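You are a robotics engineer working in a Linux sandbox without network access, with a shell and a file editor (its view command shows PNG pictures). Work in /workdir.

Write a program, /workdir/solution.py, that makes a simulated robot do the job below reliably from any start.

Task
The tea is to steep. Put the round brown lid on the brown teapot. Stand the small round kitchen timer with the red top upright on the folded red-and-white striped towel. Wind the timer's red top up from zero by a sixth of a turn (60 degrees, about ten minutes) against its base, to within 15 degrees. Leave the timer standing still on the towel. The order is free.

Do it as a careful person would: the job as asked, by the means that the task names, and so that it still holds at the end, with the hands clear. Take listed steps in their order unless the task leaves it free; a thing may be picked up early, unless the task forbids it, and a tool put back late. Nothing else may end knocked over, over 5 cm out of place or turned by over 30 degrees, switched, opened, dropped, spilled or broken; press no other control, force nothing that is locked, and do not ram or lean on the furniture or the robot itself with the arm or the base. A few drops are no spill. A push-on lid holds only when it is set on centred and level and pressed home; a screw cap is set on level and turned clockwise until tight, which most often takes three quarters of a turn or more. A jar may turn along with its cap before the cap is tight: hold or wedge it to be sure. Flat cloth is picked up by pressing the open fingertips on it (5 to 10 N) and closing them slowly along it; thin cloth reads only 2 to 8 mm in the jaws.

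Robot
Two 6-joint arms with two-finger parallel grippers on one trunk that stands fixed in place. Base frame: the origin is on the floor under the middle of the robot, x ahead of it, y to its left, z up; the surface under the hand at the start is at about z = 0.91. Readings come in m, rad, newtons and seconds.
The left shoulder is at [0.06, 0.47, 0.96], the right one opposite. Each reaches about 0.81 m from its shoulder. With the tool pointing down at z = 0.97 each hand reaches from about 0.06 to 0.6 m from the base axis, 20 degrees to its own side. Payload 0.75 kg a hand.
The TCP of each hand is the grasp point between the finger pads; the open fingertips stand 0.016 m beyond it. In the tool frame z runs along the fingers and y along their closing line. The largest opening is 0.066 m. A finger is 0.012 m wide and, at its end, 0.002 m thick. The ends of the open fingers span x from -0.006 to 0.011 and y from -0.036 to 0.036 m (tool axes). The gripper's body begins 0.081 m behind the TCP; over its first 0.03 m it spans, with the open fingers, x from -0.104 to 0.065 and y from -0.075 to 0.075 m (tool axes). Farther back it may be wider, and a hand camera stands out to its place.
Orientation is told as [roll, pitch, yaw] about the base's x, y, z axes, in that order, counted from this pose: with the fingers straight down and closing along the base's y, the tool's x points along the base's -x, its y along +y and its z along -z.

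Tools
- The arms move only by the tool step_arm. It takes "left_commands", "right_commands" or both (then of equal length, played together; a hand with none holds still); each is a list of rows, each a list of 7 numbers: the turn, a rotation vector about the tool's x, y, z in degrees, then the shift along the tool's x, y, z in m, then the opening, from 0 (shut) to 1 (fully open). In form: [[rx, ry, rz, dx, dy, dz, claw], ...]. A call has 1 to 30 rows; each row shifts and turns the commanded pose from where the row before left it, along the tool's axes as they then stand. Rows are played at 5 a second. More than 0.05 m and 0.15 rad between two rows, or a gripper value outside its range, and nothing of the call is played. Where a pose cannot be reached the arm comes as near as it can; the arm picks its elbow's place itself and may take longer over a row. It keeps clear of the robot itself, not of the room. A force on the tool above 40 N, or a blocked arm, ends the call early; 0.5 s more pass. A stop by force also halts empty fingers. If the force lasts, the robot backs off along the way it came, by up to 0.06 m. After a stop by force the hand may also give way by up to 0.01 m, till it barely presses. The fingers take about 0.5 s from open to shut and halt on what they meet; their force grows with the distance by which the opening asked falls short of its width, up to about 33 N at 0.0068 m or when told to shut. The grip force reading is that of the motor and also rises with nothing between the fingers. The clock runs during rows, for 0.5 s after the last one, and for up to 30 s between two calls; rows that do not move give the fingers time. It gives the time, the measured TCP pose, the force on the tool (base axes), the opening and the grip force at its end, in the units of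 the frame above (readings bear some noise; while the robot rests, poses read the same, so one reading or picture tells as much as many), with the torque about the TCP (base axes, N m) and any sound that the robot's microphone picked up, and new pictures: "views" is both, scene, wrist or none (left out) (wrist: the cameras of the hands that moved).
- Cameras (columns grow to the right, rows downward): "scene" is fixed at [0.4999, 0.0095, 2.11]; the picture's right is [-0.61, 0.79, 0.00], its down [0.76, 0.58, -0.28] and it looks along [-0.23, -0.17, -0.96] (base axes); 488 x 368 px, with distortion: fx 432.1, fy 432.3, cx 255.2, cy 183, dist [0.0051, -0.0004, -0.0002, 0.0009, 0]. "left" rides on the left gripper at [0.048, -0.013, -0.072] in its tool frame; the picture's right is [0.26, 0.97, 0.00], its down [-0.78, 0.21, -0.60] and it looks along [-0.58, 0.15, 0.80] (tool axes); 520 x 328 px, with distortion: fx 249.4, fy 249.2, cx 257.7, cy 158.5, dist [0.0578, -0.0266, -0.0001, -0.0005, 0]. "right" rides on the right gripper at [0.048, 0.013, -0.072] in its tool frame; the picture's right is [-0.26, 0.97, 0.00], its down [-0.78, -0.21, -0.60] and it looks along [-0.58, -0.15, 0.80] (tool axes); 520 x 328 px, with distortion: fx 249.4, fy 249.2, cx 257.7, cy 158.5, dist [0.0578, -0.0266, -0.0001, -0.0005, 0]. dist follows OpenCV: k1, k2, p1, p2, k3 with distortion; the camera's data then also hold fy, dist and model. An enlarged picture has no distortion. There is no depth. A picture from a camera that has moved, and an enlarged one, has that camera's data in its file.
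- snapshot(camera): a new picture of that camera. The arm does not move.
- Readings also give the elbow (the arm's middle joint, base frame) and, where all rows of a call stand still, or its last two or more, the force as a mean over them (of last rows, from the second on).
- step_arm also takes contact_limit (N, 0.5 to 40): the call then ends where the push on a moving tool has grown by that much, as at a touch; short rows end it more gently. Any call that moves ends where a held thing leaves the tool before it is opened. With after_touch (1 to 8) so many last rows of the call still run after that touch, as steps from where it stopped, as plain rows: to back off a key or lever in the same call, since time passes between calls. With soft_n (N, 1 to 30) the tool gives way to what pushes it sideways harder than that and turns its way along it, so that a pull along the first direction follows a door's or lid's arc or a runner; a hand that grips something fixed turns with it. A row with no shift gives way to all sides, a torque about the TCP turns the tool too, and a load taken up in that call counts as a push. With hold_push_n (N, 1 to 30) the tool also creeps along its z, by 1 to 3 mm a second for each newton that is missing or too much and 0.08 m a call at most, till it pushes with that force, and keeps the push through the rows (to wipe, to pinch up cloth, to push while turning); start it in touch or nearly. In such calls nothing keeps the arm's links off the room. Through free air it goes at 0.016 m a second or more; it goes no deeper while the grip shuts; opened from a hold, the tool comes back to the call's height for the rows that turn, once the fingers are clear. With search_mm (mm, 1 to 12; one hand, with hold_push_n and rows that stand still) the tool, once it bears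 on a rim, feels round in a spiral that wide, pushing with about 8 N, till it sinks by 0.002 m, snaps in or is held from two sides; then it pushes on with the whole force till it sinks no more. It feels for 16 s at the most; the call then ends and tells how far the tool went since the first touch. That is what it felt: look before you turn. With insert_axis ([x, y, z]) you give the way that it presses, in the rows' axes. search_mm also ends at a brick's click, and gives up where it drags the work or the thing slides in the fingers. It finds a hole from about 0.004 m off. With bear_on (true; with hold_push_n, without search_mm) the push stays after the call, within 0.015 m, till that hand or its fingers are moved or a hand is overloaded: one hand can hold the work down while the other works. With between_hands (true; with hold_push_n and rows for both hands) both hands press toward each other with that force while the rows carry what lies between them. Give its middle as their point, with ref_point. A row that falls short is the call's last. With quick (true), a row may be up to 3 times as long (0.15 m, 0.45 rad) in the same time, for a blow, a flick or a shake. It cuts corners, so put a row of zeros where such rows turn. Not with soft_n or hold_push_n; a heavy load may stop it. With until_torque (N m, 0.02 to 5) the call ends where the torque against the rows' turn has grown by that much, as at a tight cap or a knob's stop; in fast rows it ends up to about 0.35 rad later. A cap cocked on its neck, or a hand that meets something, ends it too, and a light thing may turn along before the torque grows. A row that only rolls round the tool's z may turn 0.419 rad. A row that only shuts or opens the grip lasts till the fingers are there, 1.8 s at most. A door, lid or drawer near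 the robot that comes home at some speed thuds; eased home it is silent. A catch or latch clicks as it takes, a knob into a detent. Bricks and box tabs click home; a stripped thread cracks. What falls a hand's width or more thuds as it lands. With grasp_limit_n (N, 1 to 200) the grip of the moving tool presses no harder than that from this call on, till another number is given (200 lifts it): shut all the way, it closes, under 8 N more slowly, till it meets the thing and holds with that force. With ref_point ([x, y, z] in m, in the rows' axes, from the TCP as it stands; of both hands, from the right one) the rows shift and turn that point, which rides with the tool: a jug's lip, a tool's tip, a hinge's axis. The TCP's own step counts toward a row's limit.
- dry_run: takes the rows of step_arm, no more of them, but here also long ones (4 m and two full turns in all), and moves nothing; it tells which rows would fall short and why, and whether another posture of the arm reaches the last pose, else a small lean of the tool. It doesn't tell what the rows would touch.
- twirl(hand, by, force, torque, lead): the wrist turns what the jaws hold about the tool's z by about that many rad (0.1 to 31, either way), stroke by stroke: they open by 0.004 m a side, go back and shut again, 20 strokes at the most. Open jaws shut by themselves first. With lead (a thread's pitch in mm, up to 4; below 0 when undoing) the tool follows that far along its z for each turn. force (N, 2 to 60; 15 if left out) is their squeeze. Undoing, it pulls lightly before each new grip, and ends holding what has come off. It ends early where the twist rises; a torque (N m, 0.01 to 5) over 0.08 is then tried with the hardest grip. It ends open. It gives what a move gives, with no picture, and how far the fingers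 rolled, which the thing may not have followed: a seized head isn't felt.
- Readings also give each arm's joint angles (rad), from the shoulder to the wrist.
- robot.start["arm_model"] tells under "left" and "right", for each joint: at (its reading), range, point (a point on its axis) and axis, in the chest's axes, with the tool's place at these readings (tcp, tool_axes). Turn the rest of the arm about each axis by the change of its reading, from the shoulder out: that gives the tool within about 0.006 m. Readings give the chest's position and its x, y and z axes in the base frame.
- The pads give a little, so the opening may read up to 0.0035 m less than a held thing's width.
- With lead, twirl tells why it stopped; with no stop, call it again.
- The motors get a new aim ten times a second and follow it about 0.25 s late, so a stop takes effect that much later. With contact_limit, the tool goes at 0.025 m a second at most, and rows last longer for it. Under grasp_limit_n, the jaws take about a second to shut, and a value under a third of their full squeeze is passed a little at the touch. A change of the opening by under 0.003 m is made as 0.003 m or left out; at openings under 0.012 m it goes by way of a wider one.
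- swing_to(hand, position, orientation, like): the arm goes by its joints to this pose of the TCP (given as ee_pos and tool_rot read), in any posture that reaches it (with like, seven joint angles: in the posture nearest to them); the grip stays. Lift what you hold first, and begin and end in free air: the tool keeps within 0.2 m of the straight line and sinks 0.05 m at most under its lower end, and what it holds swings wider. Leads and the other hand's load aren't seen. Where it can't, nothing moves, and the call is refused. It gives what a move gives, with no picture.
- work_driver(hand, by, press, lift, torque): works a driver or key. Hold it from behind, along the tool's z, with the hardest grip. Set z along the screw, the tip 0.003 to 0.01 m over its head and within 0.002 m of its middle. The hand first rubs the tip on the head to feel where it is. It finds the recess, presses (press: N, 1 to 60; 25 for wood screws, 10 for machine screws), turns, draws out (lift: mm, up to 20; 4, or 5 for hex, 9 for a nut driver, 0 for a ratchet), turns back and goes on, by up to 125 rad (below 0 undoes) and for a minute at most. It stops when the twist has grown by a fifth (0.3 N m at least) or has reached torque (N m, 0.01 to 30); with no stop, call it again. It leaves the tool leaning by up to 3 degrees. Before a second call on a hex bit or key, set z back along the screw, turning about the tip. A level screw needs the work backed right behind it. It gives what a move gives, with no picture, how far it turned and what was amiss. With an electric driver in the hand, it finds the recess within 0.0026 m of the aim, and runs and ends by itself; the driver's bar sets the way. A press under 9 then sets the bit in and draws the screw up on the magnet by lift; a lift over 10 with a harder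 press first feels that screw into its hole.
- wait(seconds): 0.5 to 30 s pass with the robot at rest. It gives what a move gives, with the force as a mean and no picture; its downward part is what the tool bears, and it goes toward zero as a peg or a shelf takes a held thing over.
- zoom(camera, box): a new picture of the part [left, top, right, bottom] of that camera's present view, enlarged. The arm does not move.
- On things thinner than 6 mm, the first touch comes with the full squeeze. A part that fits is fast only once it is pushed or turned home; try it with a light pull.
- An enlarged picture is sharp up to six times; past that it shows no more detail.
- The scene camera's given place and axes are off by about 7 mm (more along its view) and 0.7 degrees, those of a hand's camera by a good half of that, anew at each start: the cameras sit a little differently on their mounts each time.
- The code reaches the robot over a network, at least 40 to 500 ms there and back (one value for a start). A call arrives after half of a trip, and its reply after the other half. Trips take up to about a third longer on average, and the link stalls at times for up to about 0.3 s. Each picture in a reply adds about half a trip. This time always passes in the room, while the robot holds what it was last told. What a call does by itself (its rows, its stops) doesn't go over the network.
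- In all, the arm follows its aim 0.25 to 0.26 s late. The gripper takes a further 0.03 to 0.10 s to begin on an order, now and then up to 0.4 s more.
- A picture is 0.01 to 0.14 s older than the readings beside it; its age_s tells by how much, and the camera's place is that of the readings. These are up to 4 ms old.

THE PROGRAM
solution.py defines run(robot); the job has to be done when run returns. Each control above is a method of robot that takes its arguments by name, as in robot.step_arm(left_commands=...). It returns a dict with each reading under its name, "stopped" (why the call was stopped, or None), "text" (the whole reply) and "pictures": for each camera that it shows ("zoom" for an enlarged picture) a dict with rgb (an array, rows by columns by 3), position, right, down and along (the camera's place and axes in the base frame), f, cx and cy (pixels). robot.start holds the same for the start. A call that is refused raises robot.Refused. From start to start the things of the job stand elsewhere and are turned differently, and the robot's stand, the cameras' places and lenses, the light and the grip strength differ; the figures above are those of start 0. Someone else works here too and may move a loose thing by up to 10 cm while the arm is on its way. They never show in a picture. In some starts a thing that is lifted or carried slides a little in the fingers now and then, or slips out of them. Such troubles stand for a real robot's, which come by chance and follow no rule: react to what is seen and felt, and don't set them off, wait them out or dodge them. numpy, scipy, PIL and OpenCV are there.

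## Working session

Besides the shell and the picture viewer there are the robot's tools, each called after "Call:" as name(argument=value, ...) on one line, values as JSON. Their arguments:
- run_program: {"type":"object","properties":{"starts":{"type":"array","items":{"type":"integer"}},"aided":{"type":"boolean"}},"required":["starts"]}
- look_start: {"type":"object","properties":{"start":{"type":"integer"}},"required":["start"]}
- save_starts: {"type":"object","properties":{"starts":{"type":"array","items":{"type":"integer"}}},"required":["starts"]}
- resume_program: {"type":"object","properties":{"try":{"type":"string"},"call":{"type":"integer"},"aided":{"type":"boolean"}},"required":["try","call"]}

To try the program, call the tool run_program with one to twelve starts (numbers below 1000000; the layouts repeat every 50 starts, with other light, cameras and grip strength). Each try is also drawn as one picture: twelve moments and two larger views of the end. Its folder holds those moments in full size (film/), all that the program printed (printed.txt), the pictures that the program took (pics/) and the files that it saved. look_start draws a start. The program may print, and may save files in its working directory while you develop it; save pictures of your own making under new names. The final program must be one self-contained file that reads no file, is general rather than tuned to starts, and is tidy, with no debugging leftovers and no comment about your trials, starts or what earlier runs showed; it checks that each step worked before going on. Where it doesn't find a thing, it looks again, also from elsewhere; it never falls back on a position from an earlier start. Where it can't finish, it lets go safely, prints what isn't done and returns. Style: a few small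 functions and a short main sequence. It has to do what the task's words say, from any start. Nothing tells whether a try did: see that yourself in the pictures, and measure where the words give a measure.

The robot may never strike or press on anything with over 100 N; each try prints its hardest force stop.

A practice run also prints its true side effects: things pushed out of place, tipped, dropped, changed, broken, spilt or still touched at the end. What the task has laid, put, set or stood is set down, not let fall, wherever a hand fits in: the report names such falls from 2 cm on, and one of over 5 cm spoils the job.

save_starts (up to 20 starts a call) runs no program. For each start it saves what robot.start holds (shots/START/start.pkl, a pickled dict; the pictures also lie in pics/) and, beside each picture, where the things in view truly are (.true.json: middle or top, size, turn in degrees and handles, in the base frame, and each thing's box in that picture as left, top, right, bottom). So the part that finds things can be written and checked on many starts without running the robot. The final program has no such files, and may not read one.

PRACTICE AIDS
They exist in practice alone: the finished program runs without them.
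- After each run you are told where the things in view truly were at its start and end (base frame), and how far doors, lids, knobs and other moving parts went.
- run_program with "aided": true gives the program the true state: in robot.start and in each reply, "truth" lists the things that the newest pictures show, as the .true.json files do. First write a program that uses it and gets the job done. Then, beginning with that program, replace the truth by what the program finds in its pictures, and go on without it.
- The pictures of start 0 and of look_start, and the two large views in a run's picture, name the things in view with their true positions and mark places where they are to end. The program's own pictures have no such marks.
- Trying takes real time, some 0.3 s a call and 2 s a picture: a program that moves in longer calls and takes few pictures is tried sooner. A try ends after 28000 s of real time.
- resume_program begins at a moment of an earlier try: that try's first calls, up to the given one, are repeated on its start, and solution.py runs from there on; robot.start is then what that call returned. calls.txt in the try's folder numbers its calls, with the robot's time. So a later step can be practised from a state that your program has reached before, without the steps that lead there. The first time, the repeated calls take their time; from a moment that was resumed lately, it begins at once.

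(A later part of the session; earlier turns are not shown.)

Call:
run_program(starts=[4], aided=true)

```text
start 4: the program ran to its end; ended at 79 s after 67 calls; force stops 0; side effects: none; picture: runs/008_start4/film.png
truly, at the start (base frame, m): teapot lid middle [0.35, -0.222, 0.93], turned -136.0 degrees; teapot middle [0.62, -0.144, 0.969], turned 90.0 degrees; kitchen timer middle [0.396, 0.323, 0.927], turned -174.0 degrees; folded tea towel middle [0.411, 0.024, 0.918], turned -71.0 degrees; dial middle [0.396, 0.323, 0.958], turned to 0.0 degrees (shut 0.0, open 355.0); measuring jug middle [0.575, 0.335, 0.982], turned -130.0 degrees; cereal bowl middle [0.69, 0.16, 0.944], turned -90.0 degrees
truly, at the end (base frame, m): teapot lid middle [0.344, -0.219, 0.93], turned -130.0 degrees; teapot middle [0.608, -0.147, 0.969], turned 98.0 degrees; kitchen timer middle [0.396, 0.323, 0.927], turned -174.0 degrees; folded tea towel middle [0.411, 0.024, 0.918], turned -71.0 degrees; dial middle [0.396, 0.323, 0.958], turned to 0.0 degrees (shut 0.0, open 355.0); tumbler middle [0.7, -0.38, 0.956], turned -90.0 degrees; cereal bowl middle [0.69, 0.16, 0.944], turned -90.0 degrees; measuring jug middle [0.575, 0.335, 0.982], turned -130.0 degrees; sink stopper middle [0.785, -0.15, 0.938], turned -90.0 degrees; teaspoon middle [0.688, 0.325, 0.917], turned -86.0 degrees; dish brush middle [0.8, 0.03, 0.93], turned -84.0 degrees; steel scourer middle [0.92, -0.242, 1.01]; kettle switch middle [0.733, 0.333, 0.948], turned to 0.0 degrees (shut 0.0, open 14.0)
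truly, parts that move: dial turns from 0 (shut) to 355 (open) degrees: 0 at the start, 0 to 0 on the way, 0 at the end; wide unit top drawer slides from 0 (shut) to 420 (open) mm: 0 at the start, 0 to 0 on the way, 0 at the end; kettle switch turns from 0 (shut) to 14 (open) degrees: 0 at the start, 0 to 0 on the way, 0 at the end
```

```bash
cd /workdir; cat $(ls -d runs/*|tail -1)/out.txt | sed 's/  */ /g; s/trim \[[^]]*\]//'
```

```text
[ 0.345 -0.206 0.91 ] [ 0.612 -0.125 0.91 ]
lean 0.68
fingers 1.0
look 5 lid 1.0 raw [ 0.3529 -0.2322 0.9055] [-0.7 2.6] -> [ 0.3471 -0.2159 0.9099] [-0.1 0.1] offs [-0. -0.2 -0.3 2.3 -0.7 0.3]
look 7 teapot 0.4667 raw [ 0.623 -0.1285 0.9114] [-3.5 0. ] -> [ 0.6198 -0.1306 0.9101] [-2.8 -0.1] offs [-0. -0.2 -0.5 2.4 -0. 1.2]
look 9 teapot 0.3417 raw [ 0.6125 -0.1374 0.911 ] [0.6 2. ] -> [ 0.6173 -0.1379 0.9106] [0.9 0.8] offs [-0.1 0.1 -0.6 1.8 -0.6 4.1]
look 11 teapot 0.325 raw [ 0.6182 -0.1371 0.9098] [1.3 0.4] -> [ 0.6217 -0.1363 0.9098] [0.9 0.3] offs [-0.1 0.3 -0.6 1.6 -1.3 4.2]
look 13 lid 0.6375 raw [ 0.3566 -0.2186 0.9114] [0.9 0.2] -> [ 0.3572 -0.2183 0.9108] [0.6 0.2] offs [-0.2 0.2 -0.3 1.7 -1.7 3.8]
look 15 lid 0.875 raw [ 0.3566 -0.2178 0.9114] [-0.1 -0. ] -> [ 0.3558 -0.2181 0.9111] [-0. -0.] offs [-0.2 0.1 -0.1 1.7 -1.7 3.8]
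look 17 lid 0.5 raw [ 0.3551 -0.2176 0.9115] [0.8 0.6] -> [ 0.3552 -0.2177 0.9113] [0.7 0.5] offs [-0.2 0.1 0. 1.7 -2. 3.7]
 n=25 t=34.1 [ 0.3536 -0.2192 0.9512 0.68 0. ] miss(tool) [-1. -0.6 1.3] [ 0. -0.2 0.1]  F [6.1, 3.1, -4.2] T [0.33, -0.27, 0.0] gap 0.04
look 26 lid 0.4375 raw [ 0.3563 -0.2166 0.9113] [2.2 0.8] -> [ 0.3569 -0.2166 0.9111] [2.1 0.7] offs [-0.2 0.1 0.1 1.7 -2.3 3.7]
 pre teapot lid [0.352, -0.221, 0.93] yaw -137.0 tilt 0 [0.91, 0.95]
 pre teapot [0.62, -0.144, 0.969] yaw 90.0 tilt 0 [0.91, 1.029]
shut n=28 t=37.2 [ 0.3536 -0.2192 0.9512 0.68 0. ] miss(tool) [-1.6 -1.2 1.1] [ 0.2 -0.4 -0. ]  F [3.3, 1.6, -0.4] T [0.31, -0.24, 0.0] gap 0.0187
 shut teapot lid [0.352, -0.221, 0.93] yaw -137.0 tilt 0 [0.91, 0.95]
 shut teapot [0.62, -0.144, 0.969] yaw 90.0 tilt 0 [0.91, 1.029]
lift n=31 t=40.2 [ 0.3536 -0.2192 0.9912 0.68 0. ] miss(tool) [13.9 0.4 11.2] [-0.1 2.4 0.1]  F [0.5, -0.6, -11.9] T [0.3, -0.29, 0.01] gap 0.0187
 lift teapot lid [0.347, -0.224, 0.953] yaw -137.0 tilt 1 [0.932, 0.974]
 lift teapot [0.62, -0.144, 0.969] yaw 90.0 tilt 0 [0.91, 1.029]
held 33 0.475 [-2.4789 -1.552 1.9588] [1.9918 0.9593]
STOPPED step_arm stopped in row 4 (right hand): the held thing left the tool; the commanded pose is now the measured one
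TEXT stopped in row 4 (right hand): the held thing left the tool; the commanded pose is now the measured one
held 35 0.0 [0. 0. 0.] [2.5665 1.5807]
hover n=43 t=57.8 [ 0.6232 -0.1354 1.0848 0.68 0. ] miss(tool) [3.2 0.2 4.1] [ 0. 0.9 -0. ]  F [-5.1, -4.6, -10.0] T [0.25, -0.31, 0.08] gap 0.0
held 44 0.025 [1.9252 3.1108 1.7351] [ 1.2487 -1.8444]
 hover teapot lid [0.344, -0.219, 0.93] yaw -130.0 tilt 0 [0.91, 0.95]
 hover teapot [0.62, -0.144, 0.969] yaw 90.0 tilt 0 [0.91, 1.029]
down n=52 t=66.1 [ 0.6232 -0.1354 1.0748 0.68 0. ] miss(tool) [-3.2 -1. -5.5] [ 0.1 -0.5 -0. ]  F [-4.4, -4.5, -1.7] T [-0.15, 0.05, -0.01] gap 0.0
 0.125 teapot lid [0.344, -0.219, 0.93] yaw -130.0 tilt 0 [0.91, 0.95]
 0.125 teapot [0.62, -0.144, 0.969] yaw 90.0 tilt 0 [0.91, 1.029]
down n=54 t=67.5 [ 0.6232 -0.1354 1.0688 0.68 0. ] miss(tool) [-1. -1. -1.] [ 0.1 -0.1 0.1]  F [20.4, 12.0, 10.2] T [-0.31, 0.35, -0.01] gap 0.0
 0.119 teapot lid [0.344, -0.219, 0.93] yaw -130.0 tilt 0 [0.91, 0.95]
 0.119 teapot [0.62, -0.144, 0.969] yaw 90.0 tilt 0 [0.91, 1.029]
down n=56 t=68.9 [ 0.6232 -0.1354 1.0638 0.68 0. ] miss(tool) [ 2.2 -1. 3.7] [0.1 0.4 0.1]  F [25.9, 14.5, 10.4] T [-0.27, 0.32, -0.02] gap 0.0
 0.114 teapot lid [0.344, -0.219, 0.93] yaw -130.0 tilt 0 [0.91, 0.95]
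 0.114 teapot [0.62, -0.144, 0.969] yaw 90.0 tilt 0 [0.91, 1.029]
down n=58 t=70.3 [ 0.6232 -0.1354 1.0588 0.68 0. ] miss(tool) [ 4.6 -1. 7.2] [0.1 0.8 0.2]  F [28.3, 16.3, 10.1] T [-0.25, 0.39, -0.02] gap 0.0
 0.109 teapot lid [0.344, -0.219, 0.93] yaw -130.0 tilt 0 [0.91, 0.95]
 0.109 teapot [0.62, -0.144, 0.969] yaw 90.0 tilt 0 [0.91, 1.029]
held 60 0.3125 [ 1.2391 -4.6154 -11.8701] [ 4.7395 -4.7902]
open n=61 t=73.4 [ 0.6232 -0.1354 1.0588 0.68 0. ] miss(tool) [3.8 0.3 6.3] [-0. 0.6 0.2]  F [14.7, 8.1, 3.4] T [-0.08, -0.01, -0.01] gap 0.0464
 open teapot lid [0.344, -0.219, 0.93] yaw -130.0 tilt 0 [0.91, 0.95]
 open teapot [0.62, -0.144, 0.969] yaw 90.0 tilt 0 [0.91, 1.029]
 end teapot lid [0.344, -0.219, 0.93] yaw -130.0 tilt 0 [0.91, 0.95]
 end teapot [0.608, -0.147, 0.969] yaw 98.0 tilt 0 [0.91, 1.029]
```

```bash
cd /workdir; ls; ls dev runs; cat dev/mk.sh; cat dev/p1_vision.py
```

```text
dev
pics
runs
shots
solution.py
start0
dev:
chk.py
core.py
fing.py
fing2.py
fitarm.py
gt.py
lib0.py
m1.png
m2.png
mk.sh
mont.py
p1_vision.py
p2_hand.py
p9_log.py
prof.py
summ.py
t_col.py
t_scene.py
v1.py
x1.py
x2.py
x3.py

runs:
003_start4
004_start14
004_start3
005_start3
006_start14
007_start14
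008_start4
#!/bin/bash
cd /workdir; cat dev/p1_vision.py dev/p2_hand.py "$@" dev/p9_log.py > solution.py
"""Put the lid on the teapot, wind the timer by a sixth of a turn and stand it on the towel."""
from collections import namedtuple

import cv2
import numpy as np
from numpy.linalg import inv, norm
from scipy.ndimage import map_coordinates
from scipy.optimize import least_squares
from scipy.spatial.transform import Rotation

COUNTER = 0.91
UP = np.array([0.0, 0.0, 1.0])

# A round thing: the colour, radius and height of the disc it shows from above, and its convex
# parts, each a kind of edge with rings of (radius, height). All in metres above its foot.
Shape = namedtuple("Shape", "name colour radius height parts")
TIMER = Shape("timer", "red", 0.031, 0.053, [
    ("red", [(0.0305, 0.0490), (0.0290, 0.0550), (0.0278, 0.0570), (0.0195, 0.0610)])])
LID = Shape("lid", "brown", 0.043, 0.008, [
    ("brown", [(0.043, 0.0065), (0.0425, 0.008), (0.035, 0.013), (0.025, 0.0185), (0.015, 0.022)])])
POT = Shape("teapot", "brown", 0.070, 0.060, [
    ("brown", [(0.052, 0.012), (0.062, 0.025), (0.068, 0.04), (0.07, 0.055), (0.068, 0.07),
               (0.063, 0.085), (0.056, 0.1)]),
    ("brown", [(0.043, 0.115), (0.040, 0.119)]),
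    ("mouth", [(0.038, 0.115)])])
# The edges of one open finger, in the tool frame: back, tip and front.
FINGER = np.array([[(14.6, 48.0, -15.0), (8.3, 35.4, 15.7)],
                   [(8.3, 33.0, 15.7), (-1.45, 33.0, 15.7)],
                   [(-1.45, 33.0, 15.7), (-12.2, 35.9, -15.0)]]) / 1000


class Failed(Exception):
    """A step did not work and cannot be put right."""


# ---------------------------------------------------------------- geometry

def frame(turn=(0, 0, 0), shift=(0, 0, 0)):
    """The 4 x 4 pose with this rotation vector and origin."""
    pose = np.eye(4)
    pose[:3, :3], pose[:3, 3] = cv2.Rodrigues(np.array(turn, float))[0], shift
    return pose


def twist(pose):
    """A pose's rotation vector and origin."""
    return np.r_[Rotation.from_matrix(pose[:3, :3]).as_rotvec(), pose[:3, 3]]


def apply(pose, points):
    return points @ pose[:3, :3].T + pose[:3, 3]


def tamed(errors):
    """Errors, in units of their spread, shrunk so that stray ones count for little."""
    return np.sign(errors) * np.sqrt(np.log1p(np.square(errors)))


# ---------------------------------------------------------------- seeing

def is_colour(colour, rgb):
    """Which pixels are red, brown or dark."""
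    r, g, b = np.moveaxis(rgb, -1, 0)
    if colour == "dark":
        return np.maximum(r, np.maximum(g, b)) < 75
    low, high = {"red": (-0.2, 0.22), "brown": (0.3, 0.6)}[colour]
    return (r - b > 0.25 * r + 3) & (g - b > low * (r - b)) & (g - b < high * (r - b))


class View:
    """A white-balanced picture with its camera."""

    def __init__(self, picture):
        rgb = cv2.GaussianBlur(picture["rgb"].astype(np.float32), (0, 0), 0.7)
        pale = rgb.min(2)
        self.rgb = rgb * 200 / np.median(rgb[pale >= np.percentile(pale, 70)], 0)
        axes = np.transpose([picture[name] for name in ("right", "down", "along")])
        self.pose = frame(Rotation.from_matrix(axes).as_rotvec(), picture["position"])
        self.focal = np.array([picture["f"], picture.get("fy", picture["f"])])
        self.middle = np.array([picture["cx"], picture["cy"]])
        self.lens = picture.get("dist", (0, 0))[:2]

    def pixels(self, points, pose):
        """Where points of a thing at this pose (base frame) show."""
        local = apply(inv(self.pose) @ pose, points)
        flat = local[..., :2] / np.maximum(local[..., 2:], 1e-3)
        square = np.minimum(np.sum(flat ** 2, -1, keepdims=True), 2.0)
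        return flat * (1 + self.lens[0] * square + self.lens[1] * square ** 2) * self.focal + self.middle

    def colours(self, pixels):
        """The colours at these pixels; black outside the picture."""
        at = [pixels[..., 1], pixels[..., 0]]
        return np.stack([map_coordinates(self.rgb[..., c], at, order=1) for c in range(3)], -1)

    def edges(self, kind, pixels, normals, reach):
        """The best edge of this kind along each outward normal, and whether there is one."""
        steps = np.arange(-reach - 2, reach + 2.1, 0.5)
        rgb = self.colours(pixels[:, None] + steps[:, None] * normals[:, None])
        inside, outside = rgb[:, :-8], rgb[:, 8:]
        if kind == "mouth":
            channel, fits = 0, is_colour("brown", outside) & (inside[..., 0] < 0.7 * outside[..., 0])
        else:
            channel, fits = 2, is_colour(kind, inside) & ~is_colour(kind, outside)
        rise = rgb[:, 5:-3, channel] - rgb[:, 3:-5, channel]
        fits &= (inside.max(-1) > 0) & (rise > 5)
        row, best = np.arange(len(pixels)), np.argmax((rise * fits)[:, 1:-1], 1) + 1
        before, peak, after = (rise[row, best + k] for k in (-1, 0, 1))
        fine = np.clip(0.5 * (before - after) / np.minimum(before - 2 * peak + after, -1e-6), -1, 1)
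        return pixels + (steps[best + 4] + 0.5 * fine)[:, None] * normals, fits[row, best]


def round_outline(shape, view, pose):
    """For each part of a round thing: its kind of edge, outline points and their normals in the picture."""
    angles = np.linspace(0, 2 * np.pi, 240, endpoint=False)
    circle = np.c_[np.cos(angles), np.sin(angles)]
    for kind, rings in shape.parts:
        points = np.vstack([np.c_[radius * circle, np.full(len(circle), z)] for radius, z in rings])
        yield kind, points[np.argmax(view.pixels(points, pose) @ circle[::3].T, 0)], circle[::3]


def finger_outline(view, pose):
    """The same for the two open fingers."""
    for side in (1, -1):
        for start, end in FINGER * [1, side, 1]:
            points = np.linspace(start, end, 12)[1:-1]
            along = side * np.diff(view.pixels(np.array([start, end]), pose), axis=0)[0]
            yield "dark", points, np.tile([-along[1], along[0]] / norm(along), (len(points), 1))


def fit(view, outline, pose, turn, shift, reach=16):
    """Move a pose, known to within turn and shift, till the outline lies on the picture's edges.

    Gives the pose and the share of the outline that was found."""
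    change, spread = np.zeros(6), np.repeat([turn, shift], 3)
    moved = lambda change: pose @ frame(change[:3], change[3:])
    for span in (reach, reach / 2, 4, 3, 2):
        parts = [(points, normals, *view.edges(kind, view.pixels(points, moved(change)), normals, span))
                 for kind, points, normals in outline(view, moved(change))]
        points, normals, edges, found = (np.concatenate(column) for column in zip(*parts))
        miss = lambda change: found * np.sum((view.pixels(points, moved(change)) - edges) * normals, 1)
        change = least_squares(lambda change: np.r_[tamed(miss(change) / (span / 4)), change / spread],
                               change, x_scale=spread, max_nfev=8).x
    return moved(change), np.mean(found & (np.abs(miss(change)) < 1))


def from_above(view, height, cell=0.003):
    """The counter's reachable part as a grid of points at this height, and the colour seen at each."""
    x, y = np.meshgrid(np.arange(0.15, 0.87, cell), np.arange(-0.62, 0.62, cell), indexing="ij")
    points = np.stack([x, y, np.full_like(x, COUNTER + height)], -1)
    return points, view.colours(view.pixels(points, np.eye(4)))


def discs(view, shape, foot=0.0, count=3, cell=0.003):
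    """The likeliest places for a round thing's foot: a disc of its colour and size with none around it."""
    points, rgb = from_above(view, foot + shape.height, cell)
    own = is_colour(shape.colour, rgb)
    score = own - 1.0 * (~own & ~is_colour("dark", rgb))
    size = int(1.5 * shape.radius / cell)
    radius = np.hypot(*np.mgrid[-size:size + 1, -size:size + 1]) * cell / shape.radius
    disc, ring = radius < 0.95, (radius > 1.1) & (radius < 1.45)
    score = cv2.filter2D(score, -1, disc / disc.sum()) - 1.5 * cv2.filter2D(1.0 * own, -1, ring / ring.sum())
    for _ in range(count):
        best = np.unravel_index(np.argmax(score), score.shape)
        if score[best] > 0.15:
            yield points[best] - shape.height * UP
        score[norm(points - points[best], axis=-1) < 1.5 * shape.radius] = -1
```

```bash
cd /workdir; cat dev/p2_hand.py; cat dev/p9_log.py; cat dev/x3.py
```

```text
# ---------------------------------------------------------------- a hand

from functools import partial


class Hand:
    """One arm with its gripper and camera. It learns its joints' offsets from the things it sees.

    A place for it is (x, y, z, lean, roll): the tool leans from straight down away from the
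    shoulder, and rolls about its own axis."""

    JOINTS = [0, 1, 3, 4, 5, 6]

    def __init__(self, robot, side):
        self.robot, self.side = robot, side
        model, chest = robot.start["arm_model"][side], np.array(robot.start["chest position"])
        self.zero, self.axes, pivots = (np.array(model[key])[self.JOINTS] for key in ("at", "axis", "point"))
        self.pivots = pivots + chest
        self.tool = frame(Rotation.from_matrix(np.transpose(model["tool_axes"])).as_rotvec(), model["tcp"] + chest)
        self.shoulder = self.pivots[1]
        self.offsets, self.sightings, self.opening = np.zeros(6), [], 1.0
        self.read(robot.start)
        self.mount = inv(self.pose) @ View(robot.start["pictures"][side]).pose

    def read(self, reply):
        self.reply = reply
        self.joints = np.array(reply[self.side + "_joint angles"])[self.JOINTS]
        self.gap = reply[self.side + "_finger_gap"]

    def forward(self, joints):
        """The tool's pose at these joint angles."""
        pose = np.eye(4)
        for angle, axis, pivot in zip(joints - self.zero, self.axes, self.pivots):
            link = frame(angle * axis)
            link[:3, 3] = pivot - link[:3, :3] @ pivot
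            pose = pose @ link
        return pose @ self.tool

    @property
    def pose(self):
        """Where the tool truly is."""
        return self.forward(self.joints + self.offsets)

    def pose_at(self, place):
        x, y, _ = place[:3] - self.shoulder
        return frame(np.arctan2(y, x) * UP, place[:3]) @ frame((0, np.pi - place[3], 0)) @ frame(place[4] * UP)

    def solve(self, place, joints):
        """True joint angles near these for a place, with the forearm unrolled."""
        goal, joints, free = inv(self.pose_at(place)), joints * [1, 1, 1, 0, 1, 1], [0, 1, 2, 4, 5]
        miss = lambda joints: twist(goal @ self.forward(joints)) * [0.2, 0.2, 0.2, 1, 1, 1]
        for _ in range(4):
            now = miss(joints)
            slope = np.transpose([miss(joints + nudge) - now for nudge in 1e-4 * np.eye(6)[free]]) / 1e-4
            joints[free] -= np.linalg.solve(slope.T @ slope + 2e-5 * np.eye(5), slope.T @ now)
        return joints

    def play(self, aims, **options):
        """Send the arm's aim through these poses."""
        steps = [twist(inv(a) @ b) for a, b in zip([self.aim, *aims], aims)]
        rows = [[*np.degrees(step[:3]).tolist(), *step[3:].tolist(), self.opening] for step in steps]
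        for first in range(0, len(rows), 30):
            self.read(self.robot.step_arm(**{self.side + "_commands": rows[first:first + 30]}, **options))
        self.aim = aims[-1]

    def swing(self, place):
        """Go to a place in free air, and make it the arm's aim."""
        self.place, self.trim = np.array(place, float), np.eye(4)
        self.aim = self.pose_at(self.place)
        angles = Rotation.from_matrix(self.aim[:3, :3] @ np.diag([-1, 1, -1])).as_euler("xyz")
        like = self.reply[self.side + "_joint angles"]
        self.read(self.robot.swing_to(hand=self.side, position=self.place[:3].tolist(), orientation=angles.tolist(), like=like))

    def go(self, point, lean=None, roll=None, speed=0.15, within=None):
        """Move in a straight line; with `within`, correct for the soft joints till that near."""
        place = np.r_[point, self.place[3] if lean is None else lean, self.place[4] if roll is None else roll]
        change = place - self.place
        count = int(max(norm(change[:3]) * 5 / speed, norm(change[3:]) / 0.09)) + 1
        if norm(change[:3]) > 0.04:
            self.trim = np.eye(4)
        joints, aims = self.joints + self.offsets, []
        for between in np.linspace(self.place, place, count + 1)[1:]:
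            joints = self.solve(between, joints)
            aims.append(self.forward(joints - self.offsets) @ self.trim)
        self.play(aims)
        self.place = place
        for _ in range(6 if within else 0):
            miss = twist(inv(self.pose) @ self.pose_at(place))
            if norm(miss[3:]) < within and norm(miss[:3]) < 10 * within:
                break
            nudge = frame(0.8 * miss[:3], 0.8 * miss[3:])
            self.trim = self.trim @ nudge
            self.play([self.aim @ nudge])

    def grip(self, opening, **options):
        self.opening = opening
        self.play([self.aim] * 3, **options)

    def view(self):
        """A picture from the hand's camera, placed where that truly is."""
        self.play([self.aim], views="wrist")
        view = View(self.reply["pictures"][self.side])
        view.pose = self.pose @ self.mount
        return view

    def find_fingers(self, view):
        """Work out how the camera sits on the hand from the open fingers in its picture."""
        tool, share = fit(view, finger_outline, self.pose, 0.004, 0.004, reach=28)
        if share > 0.7:
            self.mount = inv(tool) @ view.pose
            view.pose = self.pose @ self.mount
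        return share

    def learn(self, name, seen, foot):
        """Fit the joints' offsets so that all things seen stand upright on their ground and stay put."""
        self.sightings.append((name, self.joints, inv(self.pose) @ seen, COUNTER + foot))

        def misfit(offsets):
            errors, last = [], {}
            for name, joints, in_hand, ground in self.sightings:
                pose = self.forward(joints + offsets) @ in_hand
                spot = pose[:2, 3]
                errors += [*pose[:2, 2] / 0.012, (pose[2, 3] - ground) / 0.0015, *(spot - last.get(name, spot)) / 0.002]
                last[name] = spot
            return np.r_[tamed(np.array(errors) / 2) * 2, offsets / [0.02, 0.02, 0.02, 0.06, 0.06, 0.06]]

        self.offsets = least_squares(misfit, self.offsets, x_scale=0.01).x
        return self.pose @ self.sightings[-1][2]


# ---- development logging
import pickle
class Recorder:
    def __init__(s, robot): s.r=robot; s.start=robot.start; s.Refused=robot.Refused; s.log=[('start',{},robot.start)]
    def __getattr__(s, n):
        f=getattr(s.r,n)
        def g(**k):
            o=f(**k); s.log.append((n,k,o))
            if o.get('stopped'): say('STOPPED',n,o['stopped'])
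            for l in o.get('text','').split('\n'):
                if any(w in l.lower() for w in ('sound','heard','thud','click','short','left the')): say('TEXT',l)
            return o
        return g
OUT=open('out.txt','w')
def say(*a):
    print(*[np.round(x,4) if isinstance(x,(np.ndarray,float,np.floating)) else x for x in a],file=OUT,flush=True)
def truth(o,name):
    return ([x for x in o.get('truth',[]) if x['name']==name] or [None])[0]
def st(h,tag=''):
    m=twist(inv(h.pose_at(h.place))@h.pose)
    say(f"{tag:10} n={len(h.robot.log)-1} t={h.reply['time']:.1f}",h.place,'miss(tool)',(m[3:]*1000).round(1),np.degrees(m[:3]).round(1),'trim',(h.trim[:3,3]*1000).round(1),'F',h.reply[h.side+'_wrist_force'],'T',h.reply[h.side+'_ft_torque'],'gap',h.gap)
_run=run
def run(robot):
    r=Recorder(robot)
    try: _run(r)
    finally: pickle.dump(r.log,open('log.pkl','wb'))

def look(h,shape,guess=None,foot=0.0):
    v=h.view()
    if not h.sightings: say('fingers',h.find_fingers(v))
    cands=list(discs(v,shape,foot))+([guess] if guess is not None else [])
    best=max((fit(v,partial(round_outline,shape),frame(shift=p),0.05,0.02) for p in cands),key=lambda r:r[1])
    P=h.learn(shape.name,best[0],foot)
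    say('look',len(h.robot.log)-1,shape.name,best[1],'raw',best[0][:3,3],np.degrees(best[0][:2,2]).round(1),'->',P[:3,3],np.degrees(P[:2,2]).round(1),'offs',np.degrees(h.offsets).round(1))
    return P[:3,3]
def tr(h,tag):
    o=h.robot.snapshot(camera='scene')
    for n in ('teapot lid','teapot'):
        t=truth(o,n); say('   ',tag,n,*([t['centre'],'yaw',t['yaw'],'tilt',t['tilt'],t['foot_top_z']] if t else []))
def out(h,p):
    u=p-h.shoulder; u[2]=0; return u/norm(u)
def need_lean(h,p):
    d=norm((p-h.shoulder)[:2]); z=p[2]-h.shoulder[2]
    return next((l for l in np.arange(0.5,1.2,0.02) if np.hypot(d-0.2*np.sin(l),z+0.2*np.cos(l))<0.592),1.2)
def run(robot):
    L,R=Hand(robot,'left'),Hand(robot,'right')
    L.swing([0.25,0.5,1.16,0,0]); R.swing([0.25,-0.5,1.16,0,0])
    v=View(robot.snapshot(camera='scene')['pictures']['scene'])
    D=next(discs(v,LID)); P=next(discs(v,POT)); say(D,P)
    u=out(R,D); w=out(R,P); lean=need_lean(R,P+0.165*UP); say('lean',lean)
    R.go(D-0.1*u+0.2*UP,lean=0.15); D=look(R,LID)
    R.go(P-0.16*w+0.24*UP,lean=0.4); P=look(R,POT,P)
    R.go(P-0.10*w+0.19*UP,lean=min(lean,0.8)); P=look(R,POT,P)
    R.go(P-0.09*w+0.165*UP,lean=lean); P=look(R,POT,P)
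    R.go(D-0.07*u+0.17*UP,lean=0.5); D=look(R,LID,D)
    R.go(D-0.05*u+0.09*UP,lean=0.5); D=look(R,LID,D)
    z=np.sin(lean)*u-np.cos(lean)*UP; x=-np.cos(lean)*u-np.sin(lean)*UP
    K=lambda: D+0.034*UP-0.006*z-0.002*x
    R.go(K()-0.04*z,lean=lean,within=0.002); D=look(R,LID,D)
    R.grip(0.6)
    R.go(K(),within=0.001,speed=0.04); st(R); look(R,LID,D); tr(R,'pre')
    R.grip(0); st(R,'shut'); R.view(); tr(R,'shut')
    held=inv(R.pose)@frame(shift=D)
    R.go(R.place[:3]+0.04*UP,speed=0.05); st(R,'lift'); tr(R,'lift')
    def inhand():
        v=R.view(); Q,q=fit(v,partial(round_outline,LID),R.pose@held,0.08,0.004); H=inv(R.pose)@Q
        say('held',len(robot.log)-1,q,(H[:3,3]-held[:3,3])*1000,np.degrees(Q[:2,2])); return H
    inhand()
    R.go(np.r_[R.place[:2],1.085]); H=inhand()
    L.go([0.4,0.05,1.08],lean=1.0); 
    off=R.pose[:3,3]-(R.pose@H)[:3,3]; off=np.dot(off,u)*w+off[2]*UP
    R.go(P+off+0.135*UP,within=0.001); st(R,'hover'); H=inhand(); tr(R,'hover')
    for zz in (0.125,0.119,0.114,0.109):
        R.go(P+off+zz*UP,speed=0.02,within=0.001 if zz>0.12 else None); st(R,'down'); tr(R,zz)
    inhand()
    R.grip(0.7); st(R,'open'); tr(R,'open')
    R.go(R.place[:3]-0.05*w+0.03*UP); R.view(); tr(R,'end')
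    R.go(P-0.16*w+0.24*UP,lean=0.4); R.view()
```

```bash
cd /workdir; ls runs/008_start4 runs/008_start4/pics runs/008_start4/film; cat runs/008_start4/out.txt; cat runs/008_start4/calls.txt | cut -c1-200
```

```text
runs/008_start4:
calls.txt
film
film.png
log.pkl
out.txt
pics
printed.txt
solution.py

runs/008_start4/film:
00_0s.png
01_11s.png
02_21s.png
03_27s.png
04_36s.png
05_40s.png
06_55s.png
07_64s.png
08_68s.png
09_69s.png
10_74s.png
11_79s.png

runs/008_start4/pics:
000_left.json
000_left.png
000_right.json
000_right.png
000_scene.json
000_scene.png
003_scene.json
003_scene.png
005_right.json
005_right.png
008_right.json
008_right.png
010_right.json
010_right.png
012_right.json
012_right.png
015_right.json
015_right.png
018_right.json
018_right.png
020_right.json
020_right.png
031_right.json
031_right.png
032_scene.json
032_scene.png
034_right.json
034_right.png
035_scene.json
035_scene.png
037_scene.json
037_scene.png
038_right.json
038_right.png
040_right.json
040_right.png
051_right.json
051_right.png
052_scene.json
052_scene.png
061_scene.json
061_scene.png
063_scene.json
063_scene.png
065_scene.json
065_scene.png
067_scene.json
067_scene.png
068_right.json
068_right.png
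070_scene.json
070_scene.png
072_right.json
072_right.png
073_scene.json
073_scene.png
075_right.json
075_right.png
[ 0.345 -0.206  0.91 ] [ 0.612 -0.125  0.91 ]
lean 0.68
fingers 1.0
look 5 lid 1.0 raw [ 0.3529 -0.2322  0.9055] [-0.7  2.6] -> [ 0.3471 -0.2159  0.9099] [-0.1  0.1] offs [-0.  -0.2 -0.3  2.3 -0.7  0.3]
look 7 teapot 0.4667 raw [ 0.623  -0.1285  0.9114] [-3.5  0. ] -> [ 0.6198 -0.1306  0.9101] [-2.8 -0.1] offs [-0.  -0.2 -0.5  2.4 -0.   1.2]
look 9 teapot 0.3417 raw [ 0.6125 -0.1374  0.911 ] [0.6 2. ] -> [ 0.6173 -0.1379  0.9106] [0.9 0.8] offs [-0.1  0.1 -0.6  1.8 -0.6  4.1]
look 11 teapot 0.325 raw [ 0.6182 -0.1371  0.9098] [1.3 0.4] -> [ 0.6217 -0.1363  0.9098] [0.9 0.3] offs [-0.1  0.3 -0.6  1.6 -1.3  4.2]
look 13 lid 0.6375 raw [ 0.3566 -0.2186  0.9114] [0.9 0.2] -> [ 0.3572 -0.2183  0.9108] [0.6 0.2] offs [-0.2  0.2 -0.3  1.7 -1.7  3.8]
look 15 lid 0.875 raw [ 0.3566 -0.2178  0.9114] [-0.1 -0. ] -> [ 0.3558 -0.2181  0.9111] [-0. -0.] offs [-0.2  0.1 -0.1  1.7 -1.7  3.8]
look 17 lid 0.5 raw [ 0.3551 -0.2176  0.9115] [0.8 0.6] -> [ 0.3552 -0.2177  0.9113] [0.7 0.5] offs [-0.2  0.1  0.   1.7 -2.   3.7]
           n=25 t=34.1 [ 0.3536 -0.2192  0.9512  0.68    0.    ] miss(tool) [-1.  -0.6  1.3] [ 0.  -0.2  0.1] trim [-8.  -0.5 -5.5] F [6.1, 3.1, -4.2] T [0.33, -0.27, 0.0] gap 0.04
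look 26 lid 0.4375 raw [ 0.3563 -0.2166  0.9113] [2.2 0.8] -> [ 0.3569 -0.2166  0.9111] [2.1 0.7] offs [-0.2  0.1  0.1  1.7 -2.3  3.7]
    pre teapot lid [0.352, -0.221, 0.93] yaw -137.0 tilt 0 [0.91, 0.95]
    pre teapot [0.62, -0.144, 0.969] yaw 90.0 tilt 0 [0.91, 1.029]
shut       n=28 t=37.2 [ 0.3536 -0.2192  0.9512  0.68    0.    ] miss(tool) [-1.6 -1.2  1.1] [ 0.2 -0.4 -0. ] trim [-8.  -0.5 -5.5] F [3.3, 1.6, -0.4] T [0.31, -0.24, 0.0] gap 0.0187
    shut teapot lid [0.352, -0.221, 0.93] yaw -137.0 tilt 0 [0.91, 0.95]
    shut teapot [0.62, -0.144, 0.969] yaw 90.0 tilt 0 [0.91, 1.029]
lift       n=31 t=40.2 [ 0.3536 -0.2192  0.9912  0.68    0.    ] miss(tool) [13.9  0.4 11.2] [-0.1  2.4  0.1] trim [0. 0. 0.] F [0.5, -0.6, -11.9] T [0.3, -0.29, 0.01] gap 0.0187
    lift teapot lid [0.347, -0.224, 0.953] yaw -137.0 tilt 1 [0.932, 0.974]
    lift teapot [0.62, -0.144, 0.969] yaw 90.0 tilt 0 [0.91, 1.029]
held 33 0.475 [-2.4789 -1.552   1.9588] [1.9918 0.9593]
STOPPED step_arm stopped in row 4 (right hand): the held thing left the tool; the commanded pose is now the measured one
TEXT stopped in row 4 (right hand): the held thing left the tool; the commanded pose is now the measured one
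held 35 0.0 [0. 0. 0.] [2.5665 1.5807]
hover      n=43 t=57.8 [ 0.6232 -0.1354  1.0848  0.68    0.    ] miss(tool) [3.2 0.2 4.1] [ 0.   0.9 -0. ] trim [-24.9  -1.5 -44.8] F [-5.1, -4.6, -10.0] T [0.25, -0.31, 0.08] gap 0.0
held 44 0.025 [1.9252 3.1108 1.7351] [ 1.2487 -1.8444]
    hover teapot lid [0.344, -0.219, 0.93] yaw -130.0 tilt 0 [0.91, 0.95]
    hover teapot [0.62, -0.144, 0.969] yaw 90.0 tilt 0 [0.91, 1.029]
down       n=52 t=66.1 [ 0.6232 -0.1354  1.0748  0.68    0.    ] miss(tool) [-3.2 -1.  -5.5] [ 0.1 -0.5 -0. ] trim [-22.   -1.8 -34.7] F [-4.4, -4.5, -1.7] T [-0.15, 0.05, -0.01] gap 0.0
    0.125 teapot lid [0.344, -0.219, 0.93] yaw -130.0 tilt 0 [0.91, 0.95]
    0.125 teapot [0.62, -0.144, 0.969] yaw 90.0 tilt 0 [0.91, 1.029]
down       n=54 t=67.5 [ 0.6232 -0.1354  1.0688  0.68    0.    ] miss(tool) [-1. -1. -1.] [ 0.1 -0.1  0.1] trim [-22.   -1.8 -34.7] F [20.4, 12.0, 10.2] T [-0.31, 0.35, -0.01] gap 0.0
    0.119 teapot lid [0.344, -0.219, 0.93] yaw -130.0 tilt 0 [0.91, 0.95]
    0.119 teapot [0.62, -0.144, 0.969] yaw 90.0 tilt 0 [0.91, 1.029]
down       n=56 t=68.9 [ 0.6232 -0.1354  1.0638  0.68    0.    ] miss(tool) [ 2.2 -1.   3.7] [0.1 0.4 0.1] trim [-22.   -1.8 -34.7] F [25.9, 14.5, 10.4] T [-0.27, 0.32, -0.02] gap 0.0
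    0.114 teapot lid [0.344, -0.219, 0.93] yaw -130.0 tilt 0 [0.91, 0.95]
    0.114 teapot [0.62, -0.144, 0.969] yaw 90.0 tilt 0 [0.91, 1.029]
down       n=58 t=70.3 [ 0.6232 -0.1354  1.0588  0.68    0.    ] miss(tool) [ 4.6 -1.   7.2] [0.1 0.8 0.2] trim [-22.   -1.8 -34.7] F [28.3, 16.3, 10.1] T [-0.25, 0.39, -0.02] gap 0.0
    0.109 teapot lid [0.344, -0.219, 0.93] yaw -130.0 tilt 0 [0.91, 0.95]
    0.109 teapot [0.62, -0.144, 0.969] yaw 90.0 tilt 0 [0.91, 1.029]
held 60 0.3125 [  1.2391  -4.6154 -11.8701] [ 4.7395 -4.7902]
open       n=61 t=73.4 [ 0.6232 -0.1354  1.0588  0.68    0.    ] miss(tool) [3.8 0.3 6.3] [-0.   0.6  0.2] trim [-22.   -1.8 -34.7] F [14.7, 8.1, 3.4] T [-0.08, -0.01, -0.01] gap 0.0464
    open teapot lid [0.344, -0.219, 0.93] yaw -130.0 tilt 0 [0.91, 0.95]
    open teapot [0.62, -0.144, 0.969] yaw 90.0 tilt 0 [0.91, 1.029]
    end teapot lid [0.344, -0.219, 0.93] yaw -130.0 tilt 0 [0.91, 0.95]
    end teapot [0.608, -0.147, 0.969] yaw 98.0 tilt 0 [0.91, 1.029]
1 2.0 s swing_to
2 4.2 s swing_to
3 4.5 s snapshot
4 7.0 s step_arm
5 7.9 s step_arm
6 10.5 s step_arm
7 11.4 s step_arm
8 13.2 s step_arm
9 14.1 s step_arm
10 15.3 s step_arm
11 16.2 s step_arm
12 19.0 s step_arm
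13 19.9 s step_arm
14 21.5 s step_arm
15 22.4 s step_arm
16 24.1 s step_arm
17 25.0 s step_arm
18 26.8 s step_arm
19 28.5 s step_arm
20 29.4 s step_arm
21 30.3 s step_arm
22 31.2 s step_arm
23 32.1 s step_arm
24 33.1 s step_arm
25 34.1 s step_arm
26 35.0 s step_arm
27 35.5 s snapshot
28 37.2 s step_arm
29 38.1 s step_arm
30 38.4 s snapshot
31 40.2 s step_arm
32 40.4 s snapshot
33 41.4 s step_arm
34 43.7 s step_arm
35 44.6 s step_arm
36 48.9 s step_arm
37 51.7 s step_arm
38 52.6 s step_arm
39 53.6 s step_arm
40 54.9 s step_arm
41 55.8 s step_arm
42 56.7 s step_arm
43 57.8 s step_arm
44 58.8 s step_arm
45 59.1 s snapshot
46 60.5 s step_arm
47 61.5 s step_arm
48 62.4 s step_arm
49 63.3 s step_arm
50 64.2 s step_arm
51 65.1 s step_arm
52 66.1 s step_arm
53 66.3 s snapshot
54 67.5 s step_arm
55 67.7 s snapshot
56 68.9 s step_arm
57 69.1 s snapshot
58 70.3 s step_arm
59 70.5 s snapshot
60 71.5 s step_arm
61 73.4 s step_arm
62 73.6 s snapshot
63 74.9 s step_arm
64 75.8 s step_arm
65 76.1 s snapshot
66 77.9 s step_arm
67 78.9 s step_arm
```

```bash
cd /workdir; cat dev/mont.py; P=runs/008_start4/pics; python dev/mont.py dev/m1.png 3 $P/010_right.png $P/012_right.png $P/020_right.png $P/031_right.png $P/034_right.png $P/038_right.png $P/051_right.png $P/068_right.png $P/072_right.png
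```

```text
import sys,cv2,numpy as np
def montage(ims,cols,out,labels=None):
    h=max(i.shape[0] for i in ims); w=max(i.shape[1] for i in ims)
    rows=(len(ims)+cols-1)//cols
    M=np.zeros((rows*h,cols*w,3),np.uint8)
    for k,i in enumerate(ims):
        r,c=divmod(k,cols); M[r*h:r*h+i.shape[0],c*w:c*w+i.shape[1]]=i
        if labels: cv2.putText(M,str(labels[k]),(c*w+4,r*h+16),0,0.5,(0,255,255),1)
    cv2.imwrite(out,M)
if __name__=='__main__':
    cols=int(sys.argv[2]); fs=sys.argv[3:]
    montage([cv2.imread(f) for f in fs],cols,sys.argv[1],[f[-28:] for f in fs])
```

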